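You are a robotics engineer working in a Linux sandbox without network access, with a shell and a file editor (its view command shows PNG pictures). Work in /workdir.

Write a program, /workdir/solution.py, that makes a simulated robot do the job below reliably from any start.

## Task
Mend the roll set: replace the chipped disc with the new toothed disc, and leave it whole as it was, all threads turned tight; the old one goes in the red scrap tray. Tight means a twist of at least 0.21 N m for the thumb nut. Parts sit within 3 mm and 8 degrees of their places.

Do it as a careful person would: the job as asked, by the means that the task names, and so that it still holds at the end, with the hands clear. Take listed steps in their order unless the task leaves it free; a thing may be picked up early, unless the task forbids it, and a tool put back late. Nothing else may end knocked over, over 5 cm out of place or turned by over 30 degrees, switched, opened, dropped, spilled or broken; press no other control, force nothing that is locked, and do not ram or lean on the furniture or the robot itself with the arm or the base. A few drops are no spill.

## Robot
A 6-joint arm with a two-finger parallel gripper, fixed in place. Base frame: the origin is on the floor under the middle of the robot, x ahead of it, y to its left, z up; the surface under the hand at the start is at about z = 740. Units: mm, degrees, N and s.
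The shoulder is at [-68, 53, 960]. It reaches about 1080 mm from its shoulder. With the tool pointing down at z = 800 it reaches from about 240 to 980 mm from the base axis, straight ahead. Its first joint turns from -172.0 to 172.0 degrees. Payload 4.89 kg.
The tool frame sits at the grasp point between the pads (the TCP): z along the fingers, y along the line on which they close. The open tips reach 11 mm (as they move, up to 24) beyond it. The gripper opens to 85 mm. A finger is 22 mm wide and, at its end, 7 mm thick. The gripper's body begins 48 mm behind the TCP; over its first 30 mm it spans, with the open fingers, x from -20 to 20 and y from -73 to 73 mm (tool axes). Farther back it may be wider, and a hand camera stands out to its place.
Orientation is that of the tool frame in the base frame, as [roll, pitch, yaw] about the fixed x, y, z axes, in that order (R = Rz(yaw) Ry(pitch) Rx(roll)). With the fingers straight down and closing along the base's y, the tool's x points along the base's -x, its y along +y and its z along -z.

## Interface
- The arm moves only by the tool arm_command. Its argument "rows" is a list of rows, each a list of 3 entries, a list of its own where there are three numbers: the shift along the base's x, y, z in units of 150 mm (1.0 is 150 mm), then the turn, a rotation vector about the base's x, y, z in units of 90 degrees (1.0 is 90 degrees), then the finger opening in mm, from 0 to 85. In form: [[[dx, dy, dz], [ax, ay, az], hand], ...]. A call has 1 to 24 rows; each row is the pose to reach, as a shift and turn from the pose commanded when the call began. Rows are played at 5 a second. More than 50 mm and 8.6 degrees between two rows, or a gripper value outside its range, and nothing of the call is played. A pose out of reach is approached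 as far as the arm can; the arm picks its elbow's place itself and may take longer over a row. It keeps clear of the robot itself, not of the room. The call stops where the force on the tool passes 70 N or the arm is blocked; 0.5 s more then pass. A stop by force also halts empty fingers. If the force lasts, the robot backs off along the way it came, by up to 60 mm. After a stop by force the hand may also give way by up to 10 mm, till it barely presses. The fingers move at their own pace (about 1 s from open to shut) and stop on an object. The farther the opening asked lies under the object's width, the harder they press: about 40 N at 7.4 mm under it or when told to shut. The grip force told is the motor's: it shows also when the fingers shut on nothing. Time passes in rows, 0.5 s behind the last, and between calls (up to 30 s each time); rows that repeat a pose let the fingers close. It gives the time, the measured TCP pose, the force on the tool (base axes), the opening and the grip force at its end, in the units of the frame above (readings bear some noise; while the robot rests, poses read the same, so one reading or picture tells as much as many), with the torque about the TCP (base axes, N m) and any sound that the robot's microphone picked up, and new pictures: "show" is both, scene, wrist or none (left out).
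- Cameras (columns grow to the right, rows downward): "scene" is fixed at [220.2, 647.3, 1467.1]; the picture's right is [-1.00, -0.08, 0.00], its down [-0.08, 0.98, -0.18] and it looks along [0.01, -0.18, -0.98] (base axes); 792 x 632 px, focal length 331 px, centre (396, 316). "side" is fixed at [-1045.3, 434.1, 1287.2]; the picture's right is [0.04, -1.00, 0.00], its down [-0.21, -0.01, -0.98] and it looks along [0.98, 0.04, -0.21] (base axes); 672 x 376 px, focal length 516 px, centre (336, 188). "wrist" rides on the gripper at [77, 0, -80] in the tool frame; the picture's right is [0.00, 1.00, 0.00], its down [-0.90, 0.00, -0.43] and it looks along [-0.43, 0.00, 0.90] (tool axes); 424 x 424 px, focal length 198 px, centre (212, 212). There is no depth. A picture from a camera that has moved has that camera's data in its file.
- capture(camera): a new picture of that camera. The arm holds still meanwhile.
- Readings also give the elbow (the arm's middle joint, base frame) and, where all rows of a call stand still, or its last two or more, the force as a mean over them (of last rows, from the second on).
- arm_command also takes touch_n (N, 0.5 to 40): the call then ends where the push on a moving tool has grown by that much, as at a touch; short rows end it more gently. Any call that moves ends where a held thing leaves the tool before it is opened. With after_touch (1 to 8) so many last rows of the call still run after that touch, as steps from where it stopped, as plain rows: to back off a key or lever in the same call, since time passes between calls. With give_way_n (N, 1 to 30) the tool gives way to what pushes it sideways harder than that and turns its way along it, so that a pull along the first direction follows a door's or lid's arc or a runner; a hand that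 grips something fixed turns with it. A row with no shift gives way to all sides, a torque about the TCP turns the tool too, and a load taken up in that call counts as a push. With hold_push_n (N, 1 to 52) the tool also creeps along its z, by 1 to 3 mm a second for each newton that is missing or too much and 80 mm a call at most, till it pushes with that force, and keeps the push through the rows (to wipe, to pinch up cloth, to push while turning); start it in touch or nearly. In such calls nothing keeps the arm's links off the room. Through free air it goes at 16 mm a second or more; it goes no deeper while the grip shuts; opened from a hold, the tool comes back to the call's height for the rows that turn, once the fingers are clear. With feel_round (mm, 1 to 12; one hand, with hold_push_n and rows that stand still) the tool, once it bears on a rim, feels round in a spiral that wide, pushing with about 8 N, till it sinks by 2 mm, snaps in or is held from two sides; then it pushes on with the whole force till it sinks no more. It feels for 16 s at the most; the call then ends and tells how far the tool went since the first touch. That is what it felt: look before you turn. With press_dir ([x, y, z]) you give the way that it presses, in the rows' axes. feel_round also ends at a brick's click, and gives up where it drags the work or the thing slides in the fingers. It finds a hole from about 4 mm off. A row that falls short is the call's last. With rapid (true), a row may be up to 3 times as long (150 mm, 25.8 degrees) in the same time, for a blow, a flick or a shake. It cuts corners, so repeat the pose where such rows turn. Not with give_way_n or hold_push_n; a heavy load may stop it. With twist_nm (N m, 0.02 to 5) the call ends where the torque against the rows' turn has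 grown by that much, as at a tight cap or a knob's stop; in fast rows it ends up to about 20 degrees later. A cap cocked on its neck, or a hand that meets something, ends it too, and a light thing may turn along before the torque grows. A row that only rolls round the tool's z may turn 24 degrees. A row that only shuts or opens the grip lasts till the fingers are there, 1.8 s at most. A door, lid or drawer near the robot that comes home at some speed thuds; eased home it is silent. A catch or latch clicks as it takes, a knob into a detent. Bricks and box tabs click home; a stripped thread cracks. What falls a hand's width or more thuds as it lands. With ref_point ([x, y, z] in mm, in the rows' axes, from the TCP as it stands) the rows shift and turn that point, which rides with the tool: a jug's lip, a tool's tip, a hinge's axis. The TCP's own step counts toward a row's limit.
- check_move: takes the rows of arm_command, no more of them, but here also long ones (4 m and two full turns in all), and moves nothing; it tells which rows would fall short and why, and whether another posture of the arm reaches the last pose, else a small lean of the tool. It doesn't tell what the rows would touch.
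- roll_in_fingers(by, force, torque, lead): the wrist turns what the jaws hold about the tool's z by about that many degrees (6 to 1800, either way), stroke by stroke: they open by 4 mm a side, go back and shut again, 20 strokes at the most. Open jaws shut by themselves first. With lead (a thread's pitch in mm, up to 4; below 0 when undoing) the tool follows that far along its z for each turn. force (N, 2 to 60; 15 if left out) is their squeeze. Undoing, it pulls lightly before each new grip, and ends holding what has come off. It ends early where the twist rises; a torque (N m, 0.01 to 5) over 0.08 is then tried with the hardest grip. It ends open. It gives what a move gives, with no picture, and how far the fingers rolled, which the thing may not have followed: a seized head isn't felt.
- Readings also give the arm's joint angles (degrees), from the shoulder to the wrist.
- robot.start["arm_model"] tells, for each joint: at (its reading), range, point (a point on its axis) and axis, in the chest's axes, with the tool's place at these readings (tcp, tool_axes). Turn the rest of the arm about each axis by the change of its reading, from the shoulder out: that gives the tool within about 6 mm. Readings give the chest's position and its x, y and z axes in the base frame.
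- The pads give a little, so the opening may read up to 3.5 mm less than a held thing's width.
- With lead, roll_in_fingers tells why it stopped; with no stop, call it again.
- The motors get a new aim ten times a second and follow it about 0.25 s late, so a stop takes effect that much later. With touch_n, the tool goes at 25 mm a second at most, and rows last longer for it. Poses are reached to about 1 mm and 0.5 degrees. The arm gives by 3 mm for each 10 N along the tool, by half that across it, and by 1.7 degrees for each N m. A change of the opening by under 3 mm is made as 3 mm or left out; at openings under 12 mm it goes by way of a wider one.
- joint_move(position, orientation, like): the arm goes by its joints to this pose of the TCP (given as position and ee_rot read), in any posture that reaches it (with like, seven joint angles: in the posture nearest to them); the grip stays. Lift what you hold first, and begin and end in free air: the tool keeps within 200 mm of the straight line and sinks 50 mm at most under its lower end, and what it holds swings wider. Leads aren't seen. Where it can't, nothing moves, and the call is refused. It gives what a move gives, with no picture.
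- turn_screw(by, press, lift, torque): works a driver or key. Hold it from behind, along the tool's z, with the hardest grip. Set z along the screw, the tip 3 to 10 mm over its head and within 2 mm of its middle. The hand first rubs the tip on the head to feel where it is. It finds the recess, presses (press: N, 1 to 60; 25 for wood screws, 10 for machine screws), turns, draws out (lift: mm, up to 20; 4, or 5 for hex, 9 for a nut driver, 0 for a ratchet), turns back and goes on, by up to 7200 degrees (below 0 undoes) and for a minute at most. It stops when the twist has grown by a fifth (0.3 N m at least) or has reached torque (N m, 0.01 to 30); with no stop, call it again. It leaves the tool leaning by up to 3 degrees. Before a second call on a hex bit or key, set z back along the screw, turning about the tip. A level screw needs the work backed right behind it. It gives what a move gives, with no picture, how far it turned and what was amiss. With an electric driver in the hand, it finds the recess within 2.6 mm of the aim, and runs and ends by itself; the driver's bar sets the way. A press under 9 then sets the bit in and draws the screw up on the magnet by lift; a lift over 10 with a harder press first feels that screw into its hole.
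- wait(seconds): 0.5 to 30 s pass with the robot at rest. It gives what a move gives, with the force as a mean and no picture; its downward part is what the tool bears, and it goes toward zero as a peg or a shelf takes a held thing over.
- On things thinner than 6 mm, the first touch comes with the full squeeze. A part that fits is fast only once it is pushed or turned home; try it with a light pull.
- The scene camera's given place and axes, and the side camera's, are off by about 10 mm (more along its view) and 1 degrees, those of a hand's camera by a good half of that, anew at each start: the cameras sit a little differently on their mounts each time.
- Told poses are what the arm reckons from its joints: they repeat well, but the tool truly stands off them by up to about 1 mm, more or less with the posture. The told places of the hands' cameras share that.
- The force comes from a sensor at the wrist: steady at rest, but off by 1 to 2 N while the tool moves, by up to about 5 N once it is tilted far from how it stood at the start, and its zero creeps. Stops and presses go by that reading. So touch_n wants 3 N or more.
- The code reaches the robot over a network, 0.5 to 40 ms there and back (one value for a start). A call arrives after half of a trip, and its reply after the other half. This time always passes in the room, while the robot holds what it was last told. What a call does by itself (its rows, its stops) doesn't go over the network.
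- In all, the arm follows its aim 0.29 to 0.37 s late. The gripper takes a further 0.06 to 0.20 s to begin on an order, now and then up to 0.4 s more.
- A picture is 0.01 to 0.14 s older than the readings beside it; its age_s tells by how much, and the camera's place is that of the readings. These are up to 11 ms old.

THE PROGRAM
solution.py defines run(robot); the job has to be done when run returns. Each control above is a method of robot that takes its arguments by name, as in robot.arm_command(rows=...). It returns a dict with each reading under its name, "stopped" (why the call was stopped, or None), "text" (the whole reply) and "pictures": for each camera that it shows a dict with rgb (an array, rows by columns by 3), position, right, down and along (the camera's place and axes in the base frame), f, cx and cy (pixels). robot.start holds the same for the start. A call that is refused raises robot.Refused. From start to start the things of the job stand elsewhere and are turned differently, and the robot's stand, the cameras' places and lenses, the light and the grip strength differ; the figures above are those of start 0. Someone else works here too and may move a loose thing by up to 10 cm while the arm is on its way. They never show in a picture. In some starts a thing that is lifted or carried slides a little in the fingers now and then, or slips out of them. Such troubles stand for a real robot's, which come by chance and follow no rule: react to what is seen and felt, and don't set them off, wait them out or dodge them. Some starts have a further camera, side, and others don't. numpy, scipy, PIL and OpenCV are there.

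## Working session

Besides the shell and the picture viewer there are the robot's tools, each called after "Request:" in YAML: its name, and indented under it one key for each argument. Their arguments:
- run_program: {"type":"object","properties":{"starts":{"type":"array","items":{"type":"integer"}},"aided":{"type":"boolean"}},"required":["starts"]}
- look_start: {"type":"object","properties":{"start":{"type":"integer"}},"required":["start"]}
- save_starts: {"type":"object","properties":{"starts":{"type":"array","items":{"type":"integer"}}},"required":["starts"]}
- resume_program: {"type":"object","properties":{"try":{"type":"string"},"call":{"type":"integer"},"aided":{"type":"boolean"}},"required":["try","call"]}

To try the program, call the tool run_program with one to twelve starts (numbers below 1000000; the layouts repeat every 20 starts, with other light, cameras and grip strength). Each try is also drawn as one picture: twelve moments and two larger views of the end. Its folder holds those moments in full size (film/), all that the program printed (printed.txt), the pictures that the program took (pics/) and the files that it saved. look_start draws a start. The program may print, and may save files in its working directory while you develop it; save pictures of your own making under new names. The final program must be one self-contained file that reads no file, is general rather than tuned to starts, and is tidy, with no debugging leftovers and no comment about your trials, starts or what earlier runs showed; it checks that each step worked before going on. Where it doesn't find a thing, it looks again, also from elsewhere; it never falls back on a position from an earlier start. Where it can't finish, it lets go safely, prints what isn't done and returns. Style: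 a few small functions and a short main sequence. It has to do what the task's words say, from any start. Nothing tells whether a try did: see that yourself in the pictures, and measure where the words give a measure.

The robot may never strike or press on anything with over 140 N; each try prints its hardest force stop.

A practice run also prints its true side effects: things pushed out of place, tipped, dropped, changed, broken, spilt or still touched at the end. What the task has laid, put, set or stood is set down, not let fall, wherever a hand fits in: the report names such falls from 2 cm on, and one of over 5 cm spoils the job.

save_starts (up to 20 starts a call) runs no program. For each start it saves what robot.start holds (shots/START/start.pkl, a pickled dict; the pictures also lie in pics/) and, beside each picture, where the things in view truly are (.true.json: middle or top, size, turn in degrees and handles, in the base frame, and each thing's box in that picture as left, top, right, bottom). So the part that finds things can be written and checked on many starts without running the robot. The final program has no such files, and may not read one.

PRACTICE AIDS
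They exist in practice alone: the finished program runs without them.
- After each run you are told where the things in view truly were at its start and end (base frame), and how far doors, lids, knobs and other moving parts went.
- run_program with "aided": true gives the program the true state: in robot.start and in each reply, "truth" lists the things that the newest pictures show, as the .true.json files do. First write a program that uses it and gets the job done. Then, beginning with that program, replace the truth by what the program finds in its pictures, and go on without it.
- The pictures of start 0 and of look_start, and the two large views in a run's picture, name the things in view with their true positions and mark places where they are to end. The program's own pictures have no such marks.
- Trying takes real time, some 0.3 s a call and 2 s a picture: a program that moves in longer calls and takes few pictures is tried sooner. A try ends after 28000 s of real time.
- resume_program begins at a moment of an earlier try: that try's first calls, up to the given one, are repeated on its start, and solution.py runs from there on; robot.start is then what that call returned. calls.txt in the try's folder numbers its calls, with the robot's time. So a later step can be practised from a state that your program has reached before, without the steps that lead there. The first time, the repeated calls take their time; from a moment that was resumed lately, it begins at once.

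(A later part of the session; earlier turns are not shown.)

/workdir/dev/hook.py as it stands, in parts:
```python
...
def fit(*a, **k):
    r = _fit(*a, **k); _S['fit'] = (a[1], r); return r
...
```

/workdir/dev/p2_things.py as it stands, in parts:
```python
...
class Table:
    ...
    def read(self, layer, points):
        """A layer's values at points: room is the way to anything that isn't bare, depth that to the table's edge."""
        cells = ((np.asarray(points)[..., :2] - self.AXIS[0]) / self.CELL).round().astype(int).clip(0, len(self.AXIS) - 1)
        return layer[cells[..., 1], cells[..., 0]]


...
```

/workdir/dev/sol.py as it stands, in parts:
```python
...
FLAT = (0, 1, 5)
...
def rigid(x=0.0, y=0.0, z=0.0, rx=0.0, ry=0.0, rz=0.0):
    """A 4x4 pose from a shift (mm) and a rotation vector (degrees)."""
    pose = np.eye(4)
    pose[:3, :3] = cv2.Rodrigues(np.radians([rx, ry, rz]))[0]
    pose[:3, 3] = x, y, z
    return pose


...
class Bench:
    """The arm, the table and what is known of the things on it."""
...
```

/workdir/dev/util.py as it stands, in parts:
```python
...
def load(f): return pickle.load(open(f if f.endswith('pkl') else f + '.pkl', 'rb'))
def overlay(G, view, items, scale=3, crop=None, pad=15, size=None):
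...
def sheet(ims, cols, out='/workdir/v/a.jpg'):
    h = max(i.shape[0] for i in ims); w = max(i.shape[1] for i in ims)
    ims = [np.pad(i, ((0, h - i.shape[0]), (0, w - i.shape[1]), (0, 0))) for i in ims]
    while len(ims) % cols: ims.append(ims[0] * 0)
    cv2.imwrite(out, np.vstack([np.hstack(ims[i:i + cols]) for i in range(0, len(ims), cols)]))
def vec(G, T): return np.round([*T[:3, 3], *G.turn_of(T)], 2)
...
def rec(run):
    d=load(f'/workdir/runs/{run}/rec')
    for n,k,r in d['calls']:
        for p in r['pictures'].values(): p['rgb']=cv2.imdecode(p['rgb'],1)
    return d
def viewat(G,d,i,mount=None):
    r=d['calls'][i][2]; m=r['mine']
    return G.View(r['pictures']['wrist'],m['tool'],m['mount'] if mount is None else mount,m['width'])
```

```bash
cd /workdir; cat dev/p3_job.py
```

```text
# ---------------------------------------------------------------- finding things

GOOD, FAIR = 0.62, 0.4
PITCH, THREAD = 1.25, 7.0
NEEDED_TWIST, AIMED_TWIST = 0.26, 0.35


class Bench:
    """The arm, the table and what is known of the things on it."""

    def __init__(self, robot):
        self.arm, self.table = Arm(robot), Table()
        self.covers = [Thing('hand crank', CRANK, rigid(-20, 0, 83, rz=-90), 104),
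                       Thing('left thumb nut', NUT, rigid(-76, 0, 67), 80),
                       Thing('right thumb nut', NUT, rigid(76, 0, 67), 80),
                       Thing('bearing plate', PLATE, rigid(0, 0, 57), 104),
                       Thing('upper disc', DISC, rigid(-20, 0, 46), 104),
                       Thing('spacing collar', COLLAR, rigid(20, 0, 46, rz=10), 82)]
        self.chipped = Thing('chipped disc', CHIPPED, rigid(20, 0, 36, rz=10), 82)
        self.new = Thing('new disc', DISC, self.chipped.seat, 82, seated=False)
        self.parts = [*self.covers, self.chipped, self.new]
        self.frame = Thing('roll frame', frame_kind(self.parts), seated=False)
        self.tray = Thing('scrap tray', TRAY, seated=False)

    def set_seated(self, part, seated):
        part.seated = seated
        self.frame.kind = frame_kind(self.parts)

    def others(self, thing):
        return [other for other in (self.frame, self.tray, *self.parts)
                if other is not thing and not other.seated and other.pose is not None]

    def room(self, points, thing):
        """The way from points to the nearest thing but this one."""
        ways = [self.table.read(self.table.room, points)]
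        for other in self.others(thing):
            local = (points[..., :2] - other.pose[:2, 3]) @ other.pose[:2, :2]
            corners = other.kind.shape.points[:, :2]
            ways.append(norm(local - local.clip(corners.min(0), corners.max(0)), axis=-1))
        return np.min(ways, 0)


def sightings(bench, view, thing, guesses):
    """Those guesses that settle on the thing in a view, as (quality, pose), the best first."""
    kind, found = thing.kind, []
    for guess in guesses:
        pose, quality = max((fit(kind.shape, guess @ rigid(rz=turn), [view]) for turn in kind.twins), key=lambda f: f[1])
        around = bench.table.read(bench.table.bare, apply(pose, ring(kind.shape.radius + 12, 0)))
        taken = any(other.kind.shape is kind.shape and apart(other.pose, pose) < 10 for other in bench.others(thing))
        if quality > FAIR and around.mean() > 0.25 and not taken and looks_like(view, kind, pose):
            found.append((quality, pose))
    return sorted(found, key=lambda sighting: -sighting[0])


def spot(bench, view, thing, radius=130):
    """Updates a thing's pose from a view. Returns whether it was seen."""
    known = thing.pose is not None
    found = sightings(bench, view, thing, [thing.pose] if known else [])
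    if not found or found[0][0] < GOOD:
        centre = thing.pose[:2, 3] if known else view.tool[:2, 3]
        guesses = scan(view, thing.kind.shape, thing.kind.period, TABLE, centre, radius)
        found = sorted(found + sightings(bench, view, thing, guesses), key=lambda sighting: -sighting[0])
    if found:
        pose = found[0][1]
        turn = yaw_of(thing.pose) - yaw_of(pose) if known else 0
        thing.pose = pose @ rigid(rz=turn - wrap(turn, thing.kind.period))
    return bool(found)


def overviews(bench, radius=640):
    """Views from high on an arc round the robot, as far as the table goes."""
    arc = ARM_AXIS + polar(radius, np.arange(-150, 150, 2))
    for number in range(6):
        depth = bench.table.read(bench.table.depth, arc)
        if number and depth.max() < 200:
            return
        station = arc[depth.argmax()]
        arc = arc[norm(arc - station, axis=1) > 220]
        bench.arm.travel(upright(station, SURVEY))
        view = bench.arm.look()
        bench.table.add(view)
        yield view


def search(bench, thing):
    """Looks for a thing from high up: round its last place first, then over all the table."""
    if thing.pose is not None:
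        place = thing.pose[:2, 3]
        near = ARM_AXIS + polar(np.clip(norm(place - ARM_AXIS) - 30, 420, 780), bearing(place))
        for turn in (0, 50, -50):
            bench.arm.travel(upright(near, 1020, bearing(near) + 180 + turn))
            if spot(bench, bench.arm.look(), thing, 250):
                return
    thing.pose = None
    for radius in (640, 760, 520):
        for view in overviews(bench, radius):
            if spot(bench, view, thing, 550):
                return
    raise Stuck(f'the {thing.name} is nowhere to be seen')


def approach(bench, thing, stance):
    """Brings the tool to stance(), which depends on the thing's pose, and sees the thing from there."""
    for _ in range(6):
        goal = stance()
        bench.arm.travel(goal)
        view = bench.arm.look()
        if not spot(bench, view, thing):
            search(bench, thing)
        elif apart(goal, stance()) < 20 and abs(wrap(yaw_of(goal) - yaw_of(stance()))) < 35:
            return view
    raise Setback(f'the {thing.name} is not seen from close by')


def survey(bench):
    """Maps the table and finds the frame, the tray and the new disc."""
    bench.table.add(bench.arm.look())
    views = list(overviews(bench))
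    for thing in (bench.frame, bench.tray, bench.new):
        if not any(spot(bench, view, thing, 550) for view in views):
            search(bench, thing)


def calibrate(bench):
    """Finds how the camera truly sits on the hand, from views round the frame."""
    arm, frame = bench.arm, bench.frame
    stances = [(0, -20, 230, -90), (-70, -10, 190, -90), (70, -10, 190, -90), (10, -40, 180, 0), (-10, -40, 180, 180)]
    for _ in range(3):
        views, matches = [], []
        for x, y, z, yaw in stances:
            view = approach(bench, frame, lambda: within_roll(frame.pose @ upright((x, y), z, yaw)))
            pose, _ = fit(frame.kind.shape, frame.pose, [view], range(6))
            views.append(view)
            matches.append(match_edges(view, frame.kind.shape, pose, 2))
        pose, _ = adjust(frame.pose, views, matches, 5, FLAT, cameras=True)
        frame.pose, _ = fit(frame.kind.shape, pose, views, cameras=True)
        singles = [fit(frame.kind.shape, frame.pose, [view]) for view in views]
        if all(quality > FAIR and apart(pose, frame.pose) < 1.5 for pose, quality in singles):
            arm.mount = inv(views[0].tool) @ views[0].camera
            return
    raise Stuck('the views of the frame do not agree')


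# ---------------------------------------------------------------- taking and setting down

def within_roll(pose):
    roll = wrist_roll(pose)
    return pose @ rigid(rz=np.clip(roll, -ROLL_LIMIT, ROLL_LIMIT) - roll)


def within_reach(pose):
    """The pose, leaning outward about the fingers' closing line where the arm's reach asks for it."""
    for lean in range(0, 25, 4):
        leaning = raised(pose, lean / 5) @ rigid(ry=-lean)
        if in_reach(at_height(leaning, TRAVEL)):
            return leaning
    raise Stuck('a thing lies out of reach')


def table_grip(bench, part):
    """The tool's pose for gripping a loose part, with room for the fingers and the camera."""
    def merit(tool):
        fingers = apply(tool, [[0, side * (part.kind.width / 2 + 15), 0] for side in (-1, 1)])
        return (min(bench.room(apply(tool, [80, 0, 0]), part), 50) + 3 * min(bench.room(fingers, part).min(), 20)
                - 0.2 * abs(wrist_roll(tool) + 12))
    grips = [part.pose @ upright((0, 0), part.kind.height, turn) for turn in range(0, 360, part.kind.period)]
    return within_reach(within_roll(max(grips, key=merit)))


def seat_grip(bench, part, hold=None):
    """The tool's pose with the part on its seat; the camera stands off the frame's right end if the wrist allows."""
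    hold = inv(upright((0, 0), part.kind.height, 0)) if hold is None else hold
    grips = [bench.frame.pose @ part.seat @ rigid(rz=turn) @ inv(hold) for turn in range(0, 360, part.kind.period)]

    def cost(tool):
        turn = wrap(yaw_of(tool) - yaw_of(bench.frame.pose))
        return abs(wrap(turn, 180)) + 0.1 * abs(turn) + 1000 * (abs(wrist_roll(tool)) > ROLL_LIMIT + 8)
    return min(grips, key=cost)


def close_on(bench, part):
    """Grips the part and measures how it lies in the fingers."""
    arm = bench.arm
    arm.grip(part.kind.width - 10)
    view = arm.look()
    pose, quality = fit(part.kind.shape, part.pose, [view])
    if abs(arm.reading['width'] - part.kind.width) > 3.5 or quality < FAIR or not looks_like(view, part.kind, pose):
        arm.grip(part.kind.width + 11)
        raise Setback('the fingers did not close on it')
    arm.part, arm.hold = part, inv(view.tool) @ pose


def reach_down(arm, goal):
    if arm.lower(goal, step=4) > 1.5:
        raise Setback('the fingers met something on their way down')


def pick_loose(bench, part):
    arm = bench.arm
    arm.opening = part.kind.width + 12
    approach(bench, part, lambda: at_height(table_grip(bench, part), TRAVEL))
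    goal = table_grip(bench, part)
    arm.travel(raised(goal, 35))
    if not spot(bench, arm.look(), part) or apart(goal, part.pose) > 8:
        raise Setback('it is no longer where it was')
    goal = table_grip(bench, part)
    arm.travel(raised(goal, 30)) if abs(wrap(yaw_of(goal) - yaw_of(arm.aim))) > 20 else arm.move(raised(goal, 30))
    reach_down(arm, goal)
    close_on(bench, part)


def pick_seated(bench, part):
    arm = bench.arm
    arm.opening = part.kind.width + 12
    approach(bench, bench.frame, lambda: at_height(seat_grip(bench, part), TRAVEL))
    part.pose = bench.frame.pose @ part.seat
    goal = seat_grip(bench, part)
    if part.kind is NUT:
        goal = goal @ rigid(rz=ROLL_LIMIT - wrist_roll(goal))
    arm.travel(at_height(goal, TRAVEL))
    arm.move(raised(goal, 22))
    reach_down(arm, goal)
    if part.kind is NUT:
        unscrew(bench, part)
    close_on(bench, part)
    bench.set_seated(part, False)
    clear = raised(arm.aim, part.entry + TABLE - part.pose[2, 3] + 5)
    if arm.lower(clear, 25, 4) < -3:
        raise Setback('it sticks on the frame')


def set_down(arm, place):
    """Lowers the held part onto a surface until it bears, and lets go."""
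    part, goal = arm.part, place @ inv(arm.hold)
    arm.travel(raised(goal, 14))
    arm.lower(raised(goal, -6), 4, 2)
    arm.release()
    part.pose = place
    arm.travel(at_height(arm.aim, TRAVEL))


def parking_place(bench, part):
    """A free place for the held part, near the frame but far from anything it could be taken for."""
    table, points = bench.table, Table.GRID[::2, ::2].reshape(-1, 2)
    reach = norm(points - ARM_AXIS, axis=1)
    points = points[(reach > 420) & (reach < 800) & (table.read(table.depth, points) > 120)]
    cost = norm(points - bench.frame.pose[:2, 3], axis=1) + 0.5 * norm(points - ARM_AXIS, axis=1)
    cost += 30 * (part.kind.shape.radius + 65 - bench.room(points, part)).clip(0)
    for other in bench.others(part):
        if other.kind is part.kind:
            cost += 5 * (230 - norm(points - other.pose[:2, 3], axis=1)).clip(0)
    point = points[cost.argmin()]
    return rigid(*point, TABLE, rz=bearing(point) + 180)


def park(bench, part):
    set_down(bench.arm, parking_place(bench, part))
    if not spot(bench, bench.arm.look(), part):
        raise Setback('it is not seen where it was set down')


def scrap(bench, part):
    arm, tray = bench.arm, bench.tray

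    def place():
        return rigid(*tray.pose[:2, 3], TABLE + 4, rz=bearing(tray.pose[:2, 3]) + 180)

    def stance():
        point = tray.pose[:2, 3]
        return upright(ARM_AXIS + polar(min(norm(point - ARM_AXIS) + 30, 860), bearing(point)), TRAVEL + 40)
    approach(bench, tray, stance)
    set_down(arm, place())
    part.pose, quality = fit(part.kind.shape, part.pose, [arm.look()])
    if quality < 0.25:
        raise Setback('it is not seen in the tray')


# ---------------------------------------------------------------- threads

def unscrew(bench, nut):
    """Turns a nut stroke by stroke until it follows a light pull."""
    arm, rise = bench.arm, PITCH * 2 * ROLL_LIMIT / 360
    for stroke in range(1, 13):
        arm.grip(NUT.width - 10)
        if arm.spin(2 * ROLL_LIMIT, rise):
            raise Setback('the hand stopped while undoing it')
        if stroke * rise > THREAD - 1:
            start, force = arm.aim, arm.reading['wrist_force'][2]
            arm.play([raised(start, 2)] * 2)
            if force - arm.reading['wrist_force'][2] < 2.5:
                nut.pose = arm.measured() @ inv(upright((0, 0), NUT.height, 0))
                return
            arm.play([start])
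        arm.grip(NUT.width + 11)
        arm.spin(-2 * ROLL_LIMIT)
    raise Stuck(f'the {nut.name} does not come off')


def regrip_nut(arm, goal):
    """Takes a nut anew with the wrist wound back. Returns the twist sensor's zero."""
    arm.grip(NUT.width + 11)
    arm.spin(arm.reading['joint angles'][-1] + ROLL_LIMIT)
    arm.move(goal @ rigid(rz=yaw_of(goal) - yaw_of(arm.aim)))
    zero = arm.reading['ft_torque'][2]
    arm.grip(NUT.width - 10)
    return zero


def tighten(arm, zero):
    """Turns on in small steps until the twist is high enough or the fingers slip. Returns the highest twist."""
    highest = 0
    for _ in range(20):
        arm.spin(-1.5)
        twist = arm.reading['ft_torque'][2] - zero
        highest = max(highest, twist)
        if twist > AIMED_TWIST or twist < highest - 0.12:
            break
    return highest


def screw_down(bench, nut):
    arm, drop = bench.arm, PITCH * 2 * ROLL_LIMIT / 360
    seated = bench.frame.pose @ nut.seat @ upright((0, 0), NUT.height, 0)
    left = THREAD
    arm.part = None
    for _ in range(14):
        zero = regrip_nut(arm, raised(seated, left))
        start = arm.aim
        if not left or arm.spin(-2 * ROLL_LIMIT, -min(drop + 0.7, left), twist_nm=0.15):
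            left = 0
            if arm.reading['joint angles'][-1] < ROLL_LIMIT - 20 and tighten(arm, zero) > NEEDED_TWIST:
                arm.grip(NUT.width + 11)
                return
        left = max(left - drop, 0.01)
    raise Stuck(f'the {nut.name} does not turn tight')


# ---------------------------------------------------------------- fitting

def check_hold(arm, view):
    """Makes sure that the part still lies in the fingers as it was gripped."""
    pose = view.tool @ arm.hold
    view.screens = view.screens[:1]
    now, quality = fit(arm.part.kind.shape, pose, [view])
    if quality < FAIR or apart(now, pose) > 0.8:
        raise Setback('it has slid in the fingers')


def insert(arm, goal):
    """Lowers the held part to its seat; where it catches, it feels for the way in."""
    for attempt in range(4):
        if arm.lower(raised(goal, -4), 6) < 5.5:
            return
        if attempt % 2 == 0:
            arm.play([arm.aim] * 2, hold_push_n=8, feel_round=3)
        else:
            turns = 2 if arm.part.kind is PLATE else 12
            arm.play([arm.aim @ rigid(rz=turns * np.sin(np.radians(a))) for a in range(15, 361, 15)], hold_push_n=6)
        goal = at_height(arm.aim, goal[2, 3])
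    raise Setback('it does not go onto its seat')


def install(bench, part):
    arm = bench.arm
    aside = rigid(y=-70 if part.kind is PLATE else 0)

    def stance():
        return at_height(bench.frame.pose @ aside @ inv(bench.frame.pose) @ seat_grip(bench, part, arm.hold), TRAVEL)
    check_hold(arm, approach(bench, bench.frame, stance))
    goal = seat_grip(bench, part, arm.hold)
    arm.travel(raised(goal, part.entry - part.seat[2, 3] + 6))
    insert(arm, raised(goal, THREAD if part.kind is NUT else 0))
    if part.kind is NUT:
        screw_down(bench, part)
    else:
        arm.release()
    bench.set_seated(part, True)
    arm.travel(at_height(arm.aim, TRAVEL))


def transfer(bench, part, put):
    """Takes a part from wherever it is and puts it, trying anew after a setback."""
    for _ in range(8):
        try:
            if bench.arm.part:
                park(bench, part)
            (pick_seated if part.seated else pick_loose)(bench, part)
            put(bench, part)
            return
        except Setback as setback:
            print(f'{part.name}: {setback}; trying again')
    raise Stuck(f'the {part.name} could not be moved')


def run(robot):
    bench = Bench(robot)
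    survey(bench)
    calibrate(bench)
    for part in bench.covers:
        transfer(bench, part, park)
    transfer(bench, bench.chipped, scrap)
    for part in [bench.new, *reversed(bench.covers)]:
        transfer(bench, part, install)
    bench.arm.travel(upright(bench.frame.pose[:2, 3], 1000))
```

```bash
cd /workdir; cat dev/hook.py; cat dev/build.py; cat dev/util.py; cat dev/lg.py; cat dev/ed.py
```

```text
# ======================= development hook (not part of the final program)
import pickle as _pk, functools as _ft, traceback as _tb, time as _time
np.set_printoptions(suppress=True, linewidth=220, precision=2)
_LOG = open('log.txt', 'w'); _REC = []; _S = dict(depth=0, t=0, pic=0, call=0)
def _v(T): return None if T is None else np.round([*T[:3, 3], *turn_of(T)], 2)
def _p(T): return None if T is None else np.round([*T[:3, 3], yaw_of(T)], 2)
def _log(*a): print(f"{_S['t']:6.1f} #{_S['call']:<3d}" + ' ' * _S['depth'], *a, file=_LOG); _LOG.flush()
class _Robot:
    def __init__(s, robot): s._r = robot; s.start = robot.start; s.Refused = robot.Refused
    def __getattr__(s, name):
        def call(**kw):
            r = getattr(s._r, name)(**kw); _S['call'] += 1; _S['t'] = r.get('t', _S['t'])
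            c = dict(r); c['pictures'] = {k: {**p, 'rgb': cv2.imencode('.png', p['rgb'])[1]} for k, p in (r.get('pictures') or {}).items()}
            _REC.append((name, kw, c))
            if name == 'capture': _log('PIC', len(_REC) - 1)
            elif name == 'check_move':
                if not _S.get('cm') or 'short' in r['text']: _S['cm'] = 1; _log('check', {k: v for k, v in r.items() if k != 'truth'})
            else:
                o = {k: v for k, v in kw.items() if k != 'rows'}; snd = [l for l in r['text'].split('\n') if 'sound' in l.lower() or 'heard' in l.lower()]
                _log('.', len(kw.get('rows', [])), o or '', r['position'], r['ee_rot'], 'F', r['wrist_force'], 'T', r['ft_torque'][2], 'w', r['width'], r['grasp_force'], 'j7', r['joint angles'][-1], (r['stopped'] or '')[:90], *snd)
            return r
        return call
def _wrap(name, show=None):
    f = globals()[name]
    @_ft.wraps(f)
    def g(*a, **k):
        th = [x.name for x in a if isinstance(x, Thing)]
        if not show: _log('>', name, *th)
        _S['depth'] += 1
        try: r = f(*a, **k)
        except Setback as e: _log('!! SETBACK', name, e); raise
        finally: _S['depth'] -= 1
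        if show: _log('=', name, *th, show(r, *a))
        return r
    globals()[name] = g
_fit = fit
def fit(*a, **k):
    r = _fit(*a, **k); _S['fit'] = (a[1], r); return r
def _lastfit(): g, (p, q) = _S['fit']; return f'moved {_v(inv(g) @ p)} q {q:.2f}'
_ch = check_hold
def check_hold(*a):
    try: return _ch(*a)
    finally: _log('= hold', _lastfit())
for _n in 'survey search transfer pick_loose pick_seated park scrap install unscrew screw_down'.split(): _wrap(_n)
_wrap('sightings', lambda r, b, v, t, g: f'{len(g)} guesses ' + ' '.join(f'{q:.2f} {_p(p)}' for q, p in r[:2]) + ('' if r or not g else ' last ' + _lastfit()))
_wrap('calibrate', lambda r, b: f'mount {_v(inv(HAND_CAMERA) @ b.arm.mount)} frame {_v(b.frame.pose)}')
_wrap('close_on', lambda r, b, p: f'hold {_v(DOWN @ b.arm.hold)} ' + _lastfit())
_wrap('insert', lambda r, arm, goal: f'off {_v(inv(goal) @ arm.measured())}')
_wrap('tighten', lambda r, *a: f'twist {r:.2f}')
_look = Arm.look
def _lk(self):
    v = _look(self); _REC[-1][2]['mine'] = dict(tool=v.tool, mount=self.mount, width=self.reading['width'], part=self.part and self.part.name, hold=self.hold); return v
Arm.look = _lk
_run = run
def run(robot):
    t0 = _time.process_time()
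    try: _run(_Robot(robot))
    except Exception: print(_tb.format_exc()[-600:])
    _pk.dump(dict(start=robot.start, calls=_REC), open('rec.pkl', 'wb'))
    print('end t', _S['t'], 'cpu', round(_time.process_time() - t0))
import sys
d='/workdir/dev/'
s=''.join(open(d+f).read() for f in ('p1_vision.py','p2_things.py','p3_job.py'))
open(d+'sol.py','w').write(s)
if 'final' not in sys.argv: s+=open(d+'hook.py').read()
open('/workdir/solution.py','w').write(s); print(len(s.splitlines()),'lines')
import pickle, cv2, numpy as np, sys
sys.path.insert(0, '/workdir/dev')
def load(f): return pickle.load(open(f if f.endswith('pkl') else f + '.pkl', 'rb'))
def overlay(G, view, items, scale=3, crop=None, pad=15, size=None):
    im = cv2.resize(view.rgb[:, :, ::-1].astype('u1'), None, fx=scale, fy=scale, interpolation=cv2.INTER_CUBIC); allp = []
    for shape, pose in items:
        pts, found, across, w = G.match_edges(view, shape, pose, 1.5)
        if not len(pts): continue
        px = view.project(G.apply(pose, pts)); allp.append(px)
        miss = abs(((px - found) * across).sum(1))
        for p, ww, m in zip(px, w, miss):
            c = (0, 255, 0) if ww > .4 and m < .7 else (255, 0, 255)
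            cv2.circle(im, tuple(int(round(v * 16)) for v in (p + .5) * scale - .5), 12, c, -1, shift=4)
    if crop is None and allp:
        a = np.vstack(allp); c = (a.min(0) + a.max(0)) / 2; h = (a.max(0) - a.min(0)).max() / 2 + pad
        crop = [max(0, int(c[0] - h)), max(0, int(c[1] - h)), int(c[0] + h), int(c[1] + h)]
    if crop is not None: im = im[crop[1] * scale:crop[3] * scale, crop[0] * scale:crop[2] * scale]
    if size: im = cv2.resize(im, None, fx=size / max(im.shape), fy=size / max(im.shape), interpolation=cv2.INTER_AREA)
    return im
def sheet(ims, cols, out='/workdir/v/a.jpg'):
    h = max(i.shape[0] for i in ims); w = max(i.shape[1] for i in ims)
    ims = [np.pad(i, ((0, h - i.shape[0]), (0, w - i.shape[1]), (0, 0))) for i in ims]
    while len(ims) % cols: ims.append(ims[0] * 0)
    cv2.imwrite(out, np.vstack([np.hstack(ims[i:i + cols]) for i in range(0, len(ims), cols)]))
def vec(G, T): return np.round([*T[:3, 3], *G.turn_of(T)], 2)
np.set_printoptions(suppress=True, linewidth=200)
def rec(run):
    d=load(f'/workdir/runs/{run}/rec')
    for n,k,r in d['calls']:
        for p in r['pictures'].values(): p['rgb']=cv2.imdecode(p['rgb'],1)
    return d
def viewat(G,d,i,mount=None):
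    r=d['calls'][i][2]; m=r['mine']
    return G.View(r['pictures']['wrist'],m['tool'],m['mount'] if mount is None else mount,m['width'])
import sys,re
# lg.py run from to [all]
f=f'/workdir/runs/{sys.argv[1]}/log.txt'; a,b=int(sys.argv[2]),int(sys.argv[3]); al='all' in sys.argv
for l in open(f):
    m=re.match(r'\s*([\d.]+) #(\d+)\s+(.*)',l)
    if not m or not a<=int(m[2])<=b: continue
    t=m[3]
    if t.startswith('PIC') and not al or ' 0 guesses' in t: continue
    if t.startswith('.') and not al and re.search(r'j7 -?[\d.]+ ?$',t): continue
    print(m[1].split('.')[0],'#'+m[2],re.sub(r'\s+',' ',t.replace(', ',' '))[:int(sys.argv[-1]) if sys.argv[-1].isdigit() and len(sys.argv)>4 else 220])
def sub(f,*pairs):
    f='/workdir/dev/'+{1:'p1_vision.py',2:'p2_things.py',3:'p3_job.py',4:'hook.py'}.get(f,f); s=open(f).read()
    for a,b in zip(pairs[::2],pairs[1::2]):
        assert s.count(a)==1,(f,a,s.count(a)); s=s.replace(a,b)
    open(f,'w').write(s)
```

```bash
cd /workdir; ls runs/012_start2 runs/012_start2/pics | head -30; ls shots/0 shots/0/*
```

```text
runs/012_start2:
calls.txt
film
film.png
log.txt
pics
printed.txt
rec.pkl
solution.py

runs/012_start2/pics:
000_scene.json
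000_scene.png
000_side.json
000_side.png
000_wrist.json
000_wrist.png
001_wrist.json
001_wrist.png
003_wrist.json
003_wrist.png
005_wrist.json
005_wrist.png
008_wrist.json
008_wrist.png
011_wrist.json
011_wrist.png
013_wrist.json
013_wrist.png
016_wrist.json
shots/0/start.pkl

shots/0:
pics
start.pkl

shots/0/pics:
000_scene.json
000_scene.png
000_scene.true.json
000_side.json
000_side.png
000_side.true.json
000_wrist.json
000_wrist.png
000_wrist.true.json
```

View /workdir/start0/pics/000_scene.png

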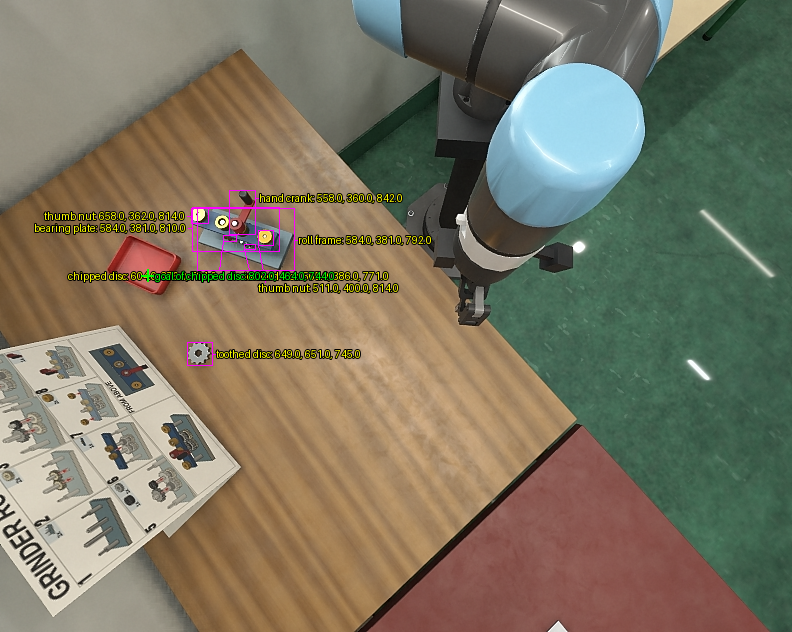

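```bash
cd /workdir/dev; python3 lg.py 012_start26 0 60 200 | head -70; echo; python3 lg.py 012_start33 0 30 200 | head -50
```

```text
0 #0 > survey
6 #7 = sightings roll frame 3 guesses 0.56 [390.6 374.67 740. -24.63]
6 #7 = sightings scrap tray 6 guesses 0.41 [722.84 496.73 740. 132.38]
6 #7 = sightings new disc 6 guesses last moved [ 4.68 0.38 0. 0. 0. -4.16] q 0.24
6 #7 = sightings new disc 6 guesses 0.56 [285.51 644.44 740. -3.21]
26 #9 = sightings roll frame 1 guesses last moved [ 0.8 -5.44 0. 0. 0. 0.25] q 0.35
26 #9 = sightings roll frame 2 guesses last moved [-1.93 -0.6 0. 0. 0. -0.84] q 0.17
26 #9 > search roll frame
33 #11 = sightings roll frame 1 guesses 0.47 [390.51 377.4 740. -24.46]
33 #11 = sightings roll frame 2 guesses 0.48 [390.52 377.4 740. -24.47]
41 #13 = sightings roll frame 1 guesses last moved [-0.29 -3.19 0. 0. 0. -0.15] q 0.34
41 #13 = sightings roll frame 2 guesses last moved [-1.94 -0.4 0. 0. 0. -0.89] q 0.17
41 #13 > search roll frame
47 #15 = sightings roll frame 1 guesses 0.49 [390.65 377.33 740. -24.5 ]
47 #15 = sightings roll frame 2 guesses 0.49 [390.65 377.32 740. -24.48]
55 #17 = sightings roll frame 1 guesses 0.50 [392.53 380.06 740. -24.18]
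55 #17 = sightings roll frame 2 guesses 0.50 [392.53 380.06 740. -24.18]
62 #19 = sightings roll frame 1 guesses 0.47 [390.87 381.19 740. -24.38]
62 #19 = sightings roll frame 4 guesses 0.47 [390.86 381.19 740. -24.38]
71 #21 = sightings roll frame 1 guesses last moved [-2.68 -0.33 0. 0. 0. -0.39] q 0.29
71 #21 = sightings roll frame 1 guesses last moved [ 0.07 0.94 0. 0. 0. -0.68] q 0.29
71 #21 > search roll frame
77 #23 = sightings roll frame 1 guesses 0.51 [390.19 377.71 740. -24.47]
77 #23 = sightings roll frame 2 guesses 0.50 [390.19 377.72 740. -24.48]
85 #25 = sightings roll frame 1 guesses last moved [-1.77 -2.47 0. 0. 0. 0.27] q 0.27
85 #25 = sightings roll frame 1 guesses last moved [-0.32 1.09 0. 0. 0. -0.73] q 0.28
85 #25 > search roll frame
90 #27 = sightings roll frame 1 guesses 0.49 [390.41 377.45 740. -24.41]
90 #27 = sightings roll frame 2 guesses 0.49 [390.41 377.45 740. -24.39]
99 #29 = sightings roll frame 1 guesses last moved [-1.3 -2.52 0. 0. 0. 0.39] q 0.26
99 #29 = sightings roll frame 1 guesses last moved [-0.01 0.7 0. 0. 0. -0.83] q 0.28
99 #29 > search roll frame
104 #31 = sightings roll frame 1 guesses 0.49 [390.42 377.56 740. -24.47]
104 #31 = sightings roll frame 2 guesses 0.49 [390.41 377.55 740. -24.47]
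112 #33 = sightings roll frame 1 guesses last moved [-1.27 -2.48 0. 0. 0. 0.51] q 0.27
112 #33 = sightings roll frame 1 guesses last moved [-0.13 0.75 0. 0. 0. -0.66] q 0.29
112 #33 > search roll frame
118 #35 = sightings roll frame 1 guesses last moved [-0.07 0.16 0. 0. 0. -0.02] q 0.36
118 #35 = sightings roll frame 2 guesses last moved [-1.55 -0.06 0. 0. 0. 1.33] q 0.19
127 #37 = sightings roll frame 1 guesses last moved [-0.83 -3.08 0. 0. 0. -0.81] q 0.16
127 #37 = sightings roll frame 5 guesses 0.49 [394.3 385.44 740. -24.18]
137 #39 = sightings roll frame 1 guesses last moved [-0.24 2.04 0. 0. 0. 0.03] q 0.16
137 #39 = sightings roll frame 1 guesses last moved [ 0.99 -0.25 0. 0. 0. -0.74] q 0.30
137 #39 > search roll frame
143 #41 = sightings roll frame 1 guesses last moved [-0.16 3.18 0. 0. 0. 3.54] q 0.21
143 #41 = sightings roll frame 3 guesses 0.50 [390.08 377.48 740. -24.49]
151 #43 = sightings roll frame 1 guesses last moved [-1.79 -2.48 0. 0. 0. 0.4 ] q 0.28
151 #43 = sightings roll frame 1 guesses last moved [-0.41 1.19 0. 0. 0. -0.43] q 0.28
151 #43 > search roll frame
157 #45 = sightings roll frame 1 guesses last moved [-0.48 0.01 0. 0. 0. 0.01] q 0.36
157 #45 = sightings roll frame 2 guesses last moved [-1.32 -0.58 0. 0. 0. 0.57] q 0.19
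165 #47 = sightings roll frame 1 guesses last moved [-0.82 -2.71 0. 0. 0. 0.22] q 0.15
165 #47 = sightings roll frame 5 guesses last moved [ 0.2 -1.44 0. 0. 0. 0.42] q 0.15
177 #49 = sightings roll frame 1 guesses 0.50 [382.32 374.55 740. -24.5 ]
177 #49 = sightings roll frame 2 guesses 0.56 [381.69 374.78 740. -24.57]
177 #49 !! SETBACK calibrate the roll frame is not seen from close by

0 #0 > survey
6 #7 = sightings roll frame 3 guesses 0.72 [504.4 469.81 740. -52.47]
6 #7 = sightings scrap tray 4 guesses 0.75 [708.52 320.05 740. 148.58]
6 #7 = sightings new disc 6 guesses last moved [-1.01 -2.07 0. 0. 0. 1.62] q 0.28
6 #7 = sightings new disc 6 guesses 0.64 [430.21 848.06 740. 29.11]
24 #9 = sightings roll frame 1 guesses 0.75 [504.52 472.43 740. -52.73]
26 #11 = sightings roll frame 1 guesses 0.65 [503.09 474.63 740. -52.8 ]
29 #13 = sightings roll frame 1 guesses 0.64 [505.12 471.3 740. -52.73]
34 #15 = sightings roll frame 1 guesses last moved [-1.58 1.82 0. 0. 0. 0.07] q 0.23
34 #15 = sightings roll frame 1 guesses 0.56 [510.7 472.21 740. -52.49]
45 #18 = sightings roll frame 1 guesses last moved [ 2.1 -0.15 0. 0. 0. -0.53] q 0.30
45 #18 = sightings roll frame 1 guesses 0.65 [504.73 479.47 740. -52.96]
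45 #18 = calibrate mount [-0.69 3.86 -2.54 -0.35 0.25 0.01] frame [508.39 476.47 740. 0. 0. -52.71]
45 #18 > transfer hand crank
45 #18 > pick_seated hand crank
57 #20 = sightings roll frame 1 guesses 0.72 [508.35 476.14 740. -52.77]
63 #25 = close_on hand crank hold [ 1.07 0.63 -28.88 0.33 0.13 0.12] moved [0.64 0.06 0. 0. 0. 0.21] q 0.53
66 #26 > park hand crank
72 #30 . 11 {'touch_n': 4} [300.0 461.6 768.2] [179.8 -0.2 -117.6] F [0.3 0.2 0.8] T 0.02 w 26.5 35.5 j7 -14.8 stopped in row 11: the force on the tool changed by as much as was asked; the commanded po
```

```bash
cd /workdir/dev; cat t8.py; python3 - <<'E'
from util import *
d=load('/workdir/runs/009_start26/c0'); print(d.keys()); print(d['truth'])
import os; print(os.listdir('/workdir/runs/009_start26'))
E
```

```text
from util import *; import sol as G; from sol import *
d=rec('011_start2')
class R: start=d['start']
a=Arm(R); out=[]
for n,k,r in d['calls']:
    if 'position' in r: a.reading=r
    if n=='capture':
        M=inv(a.measured())@told_pose(r['pictures']['wrist']); out.append([*M[:3,3],*turn_of(inv(rigid(ry=-25.4)@rigid(rz=90))@M),*a.reading['position'],a.reading['ee_rot'][2],*(a.measured()[:3,:3]@(M[:3,3]-[77,0,-80]))])
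np.set_printoptions(precision=2); print(np.array(out)[:22])
dict_keys(['stopped', 'text', 'taken', 'truth', 'pictures'])
[{'name': 'roll frame', 'centre': [384.0, 387.0, 792.0], 'size': [200.0, 90.0, 104.0], 'yaw': -25.0, 'tilt': 0, 'foot_top_z': [740.0, 844.0]}, {'name': 'drive gear', 'centre': [366.0, 395.0, 761.0], 'size': [38.0, 39.0, 10.0], 'yaw': -25.0, 'tilt': 0, 'foot_top_z': [756.0, 766.0]}, {'name': 'drive gear', 'centre': [402.0, 378.0, 761.0], 'size': [38.0, 39.0, 10.0], 'yaw': -15.0, 'tilt': 0, 'foot_top_z': [756.0, 766.0]}, {'name': 'toothed disc', 'centre': [366.0, 395.0, 771.0], 'size': [47.0, 48.0, 10.0], 'yaw': -25.0, 'tilt': 0, 'foot_top_z': [766.0, 776.0]}, {'name': 'toothed disc', 'centre': [275.0, 656.0, 745.0], 'size': [47.0, 48.0, 10.0], 'yaw': 87.0, 'tilt': 0, 'foot_top_z': [740.0, 750.0]}, {'name': 'toothed disc', 'centre': [366.0, 395.0, 791.0], 'size': [47.0, 48.0, 10.0], 'yaw': -25.0, 'tilt': 0, 'foot_top_z': [786.0, 796.0]}, {'name': 'bearing plate', 'centre': [384.0, 387.0, 810.0], 'size': [184.0, 40.0, 26.0], 'yaw': -25.0, 'tilt': 0, 'foot_top_z': [797.0, 823.0]}, {'name': 'hand crank', 'centre': [354.0, 370.0, 842.0], 'size': [27.0, 80.0, 40.0], 'yaw': -25.0, 'tilt': 3, 'foot_top_z': [820.0, 865.0]}, {'name': 'thumb nut', 'centre': [315.0, 419.0, 814.0], 'size': [30.0, 30.0, 14.0], 'yaw': -25.0, 'tilt': 0, 'foot_top_z': [807.0, 821.0]}, {'name': 'thumb nut', 'centre': [453.0, 355.0, 814.0], 'size': [30.0, 30.0, 14.0], 'yaw': -25.0, 'tilt': 0, 'foot_top_z': [807.0, 821.0]}, {'name': 'chipped disc', 'centre': [402.0, 378.0, 781.0], 'size': [47.0, 48.0, 10.0], 'yaw': -15.0, 'tilt': 0, 'foot_top_z': [776.0, 786.0]}, {'name': 'red scrap tray', 'top': [728.0, 518.0, 744.0], 'size': [124.0, 94.0], 'yaw': -48.0}, {'name': 'leaflet', 'centre': [537.0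, 769.0, 873.0], 'size': [420.0, 193.0, 265.0], 'yaw': -43.0, 'tilt': 0, 'foot_top_z': [740.0, 1005.0]}, {'name': 'scrap tray', 'centre': [728.0, 518.0, 752.0], 'size': [130.0, 100.0, 25.0], 'yaw': -48.0, 'tilt': 0, 'foot_top_z': [740.0, 765.0]}]
['c2.pkl', 'film', 'calls.txt', 'solution.py', 'c3.pkl', 'c1.pkl', 's1.pkl', 'c0.pkl', 's0.pkl', 'printed.txt', 'pics', 'film.png']
```

```bash
cd /workdir/dev; python3 - <<'E'
from util import *; import sol as G; from sol import *
d=rec('012_start26')
ims=[]
for i in (8,12,16,20):
    v=viewat(G,d,i); ims.append(cv2.resize(v.rgb[:,:,::-1].astype('u1'),None,fx=1.5,fy=1.5))
sheet(ims,2)
E
```

```text
(no output)
```

View /workdir/v/a.jpg

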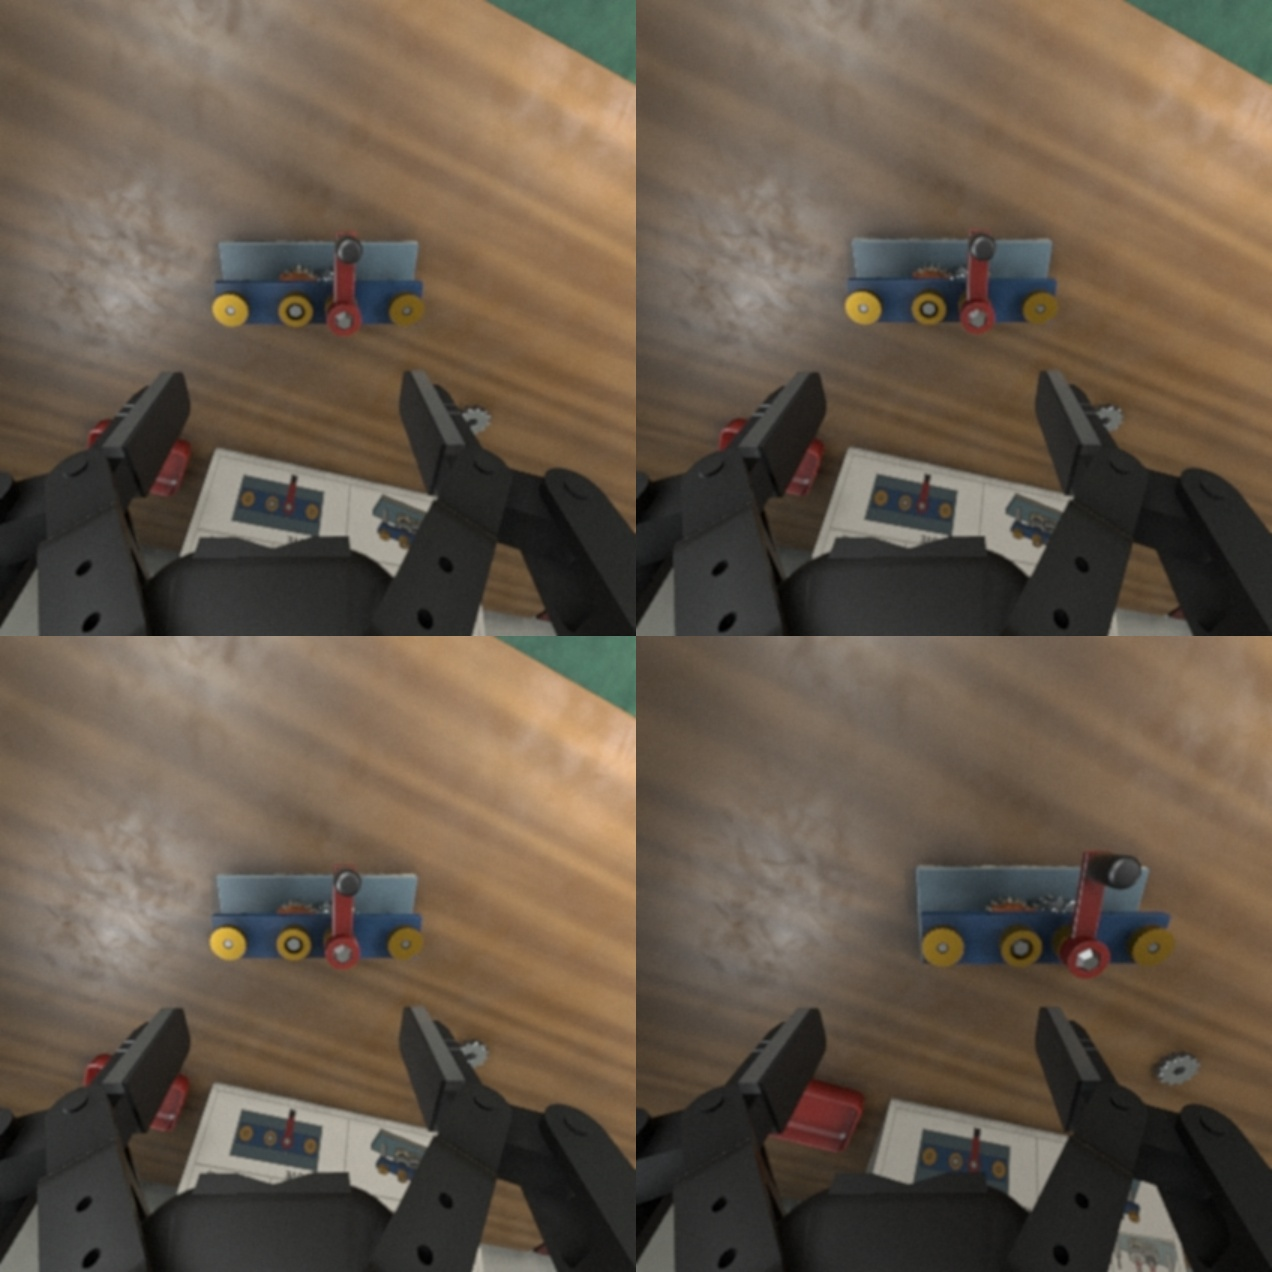

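```bash
cd /workdir/dev; cat > t9.py <<'E'
from util import *; import sol as G; from sol import *
import glob
def idx(rgb):
    g=rgb.astype(np.float32).mean(2)
    def gr(s):
        b=cv2.GaussianBlur(g,(0,0),s) if s else g
        return np.hypot(cv2.Sobel(b,-1,1,0),cv2.Sobel(b,-1,0,1))
    a,b=gr(0),gr(1.5); m=b>np.percentile(b,99)
    lap=cv2.filter2D(g,-1,np.array([[1,-2,1],[-2,4,-2],[1,-2,1]],np.float32))/6
    return np.percentile(a,99.5)/np.percentile(b,99.5), 1.48*np.median(abs(lap)), g.mean()
for s in range(20):
    d=load(f'/workdir/shots/{s}/start'); print(s,np.round(idx(d['pictures']['wrist']['rgb']),2),round(d['pictures']['wrist']['f']),end=' | ')
print()
for s in (21,23,26,29,30,33,34,36,37,39):
    d=load(f'/workdir/runs/009_start{s}/c0'); print(s,np.round(idx(d['pictures']['wrist']['rgb']),2),round(d['pictures']['wrist']['f']),end=' | ')
print()
class R: start=None
d=rec('012_start26'); R.start=d['start']; b=Bench(R); sh=b.frame.kind.shape
for i in (8,10,12,16,20,24):
    v=viewat(G,d,i); g=rigid(390.6,376,740,rz=-24.5)
    for free,re in ((FLAT,(4,3,2,1.5,1.5)),((0,1,2,5),(4,3,2,1.5,1.5)),(range(6),(4,3,2,1.5,1.5)),(range(6),(6,4,4,3,2,1.5,1.5))):
        p,q=fit(sh,g,[v],free,re); print(i,vec(G,p),round(q,2))
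E
python3 t9.py
```

```text
0 [ 1.99  0.49 87.74] 198 | 1 [  1.93   0.99 110.27] 198 | 2 [  1.83   0.58 100.59] 198 | 3 [  1.76   0.74 124.47] 198 | 4 [  1.49   0.33 109.09] 198 | 5 [ 2.15  0.99 90.39] 198 | 6 [  1.8    1.07 104.67] 198 | 7 [ 2.11  1.23 88.84] 198 | 8 [ 1.92  0.41 97.51] 198 | 9 [  1.98   0.58 101.13] 198 | 10 [ 2.09  0.9  82.71] 198 | 11 [ 2.21  0.9  89.22] 198 | 12 [  1.93   0.82 110.93] 198 | 13 [ 1.68  0.58 94.31] 198 | 14 [  1.76   0.41 101.5 ] 198 | 15 [  1.78   1.15 101.03] 198 | 16 [ 1.82  0.82 93.85] 198 | 17 [  2.31   0.74 110.77] 198 | 18 [ 2.27  0.66 86.62] 198 | 19 [  1.79   0.74 106.25] 198 | 
21 [  2.4    1.07 119.95] 198 | 23 [ 2.78  0.66 95.49] 198 | 26 [ 1.59  0.49 86.2 ] 198 | 29 [  2.18   0.9  104.55] 198 | 30 [  2.19   0.49 108.19] 198 | 33 [  2.     0.41 128.79] 198 | 34 [ 1.87  0.58 82.06] 198 | 36 [  2.19   1.32 110.06] 198 | 37 [  2.49   1.23 116.71] 198 | 39 [  2.21   0.49 119.58] 198 | 
8 [392.23 379.8  740.     0.     0.   -24.28] 0.48
8 [393.05 380.98 736.74   0.     0.   -24.38] 0.52
8 [394.52 382.85 735.66   1.1   -0.73 -24.73] 0.56
8 [394.57 382.95 736.     1.27  -0.76 -24.73] 0.56
10 [390.5  377.41 740.     0.     0.   -24.46] 0.48
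10 [391.5  378.52 736.25   0.     0.   -24.64] 0.5
10 [391.19 377.58 736.27  -0.6   -0.   -24.47] 0.48
10 [391.2  377.6  736.26  -0.59  -0.   -24.47] 0.48
12 [392.27 379.78 740.     0.     0.   -24.3 ] 0.47
12 [393.2  381.45 735.76   0.     0.   -24.49] 0.52
12 [394.33 382.58 735.24   0.83  -0.6  -24.7 ] 0.56
12 [394.4  382.62 735.16   0.85  -0.64 -24.71] 0.56
16 [392.52 380.06 740.     0.     0.   -24.18] 0.5
16 [393.34 381.56 736.21   0.     0.   -24.44] 0.52
16 [394.33 382.96 735.65   0.99  -0.48 -24.55] 0.6
16 [394.43 382.99 735.54   1.    -0.51 -24.56] 0.6
20 [393.3  379.59 740.     0.     0.   -24.21] 0.39
20 [393.25 382.25 734.56   0.     0.   -24.31] 0.54
20 [394.5  382.18 735.48   0.34  -1.   -24.92] 0.55
20 [393.86 383.02 734.8    0.73  -0.28 -24.5 ] 0.57
24 [392.97 379.2  740.     0.     0.   -24.39] 0.37
24 [392.96 382.11 734.33   0.     0.   -24.24] 0.51
24 [394.27 382.66 735.38   0.96  -0.73 -24.68] 0.53
24 [393.2  383.34 734.47   0.95   0.04 -24.4 ] 0.53
```

```bash
cd /workdir/dev; cat > t10.py <<'E'
from util import *; import sol as G; from sol import *
exec(open('t9.py').read().split('for s in range')[0])
class R: start=None
d=rec('012_start26'); R.start=d['start']; b=Bench(R); sh=b.frame.kind.shape
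ims=[]
for amt,sg in ((0,1),(1,1),(2,1),(3,1),(4,0.8),(2,1.3)):
    out=[]
    for i in (8,10,20):
        v=viewat(G,d,i); g=rigid(390.6,376,740,rz=-24.5)
        v.rgb=(v.rgb+amt*(v.rgb-cv2.GaussianBlur(v.rgb,(0,0),sg))).clip(0,255)
        p,q=fit(sh,g,[v],range(6)); out.append(round(q,2))
    print(amt,sg,np.round(idx(v.rgb),2),out,vec(G,p)); ims.append(overlay(G,v,[(sh,p)],4,size=640))
sheet([ims[0],ims[2]],2)
E
python3 t10.py
```

```text
0 1 [ 1.48  0.49 77.2 ] [0.56, 0.48, 0.55] [394.5  382.18 735.48   0.34  -1.   -24.92]
1 1 [ 1.64  1.02 77.2 ] [0.63, 0.57, 0.58] [393.95 381.77 736.75   0.49  -0.7  -24.62]
2 1 [ 1.78  1.53 77.21] [0.63, 0.6, 0.44] [393.56 380.51 738.54   0.97  -1.01 -24.22]
3 1 [ 1.9   2.04 77.23] [0.63, 0.63, 0.47] [393.55 380.37 738.69   1.34  -1.09 -24.49]
4 0.8 [ 1.92  2.44 77.22] [0.64, 0.64, 0.47] [393.48 380.3  738.64   1.26  -1.07 -24.44]
2 1.3 [ 1.83  1.52 77.22] [0.64, 0.62, 0.44] [393.59 380.38 738.79   1.26  -1.11 -24.4 ]
```

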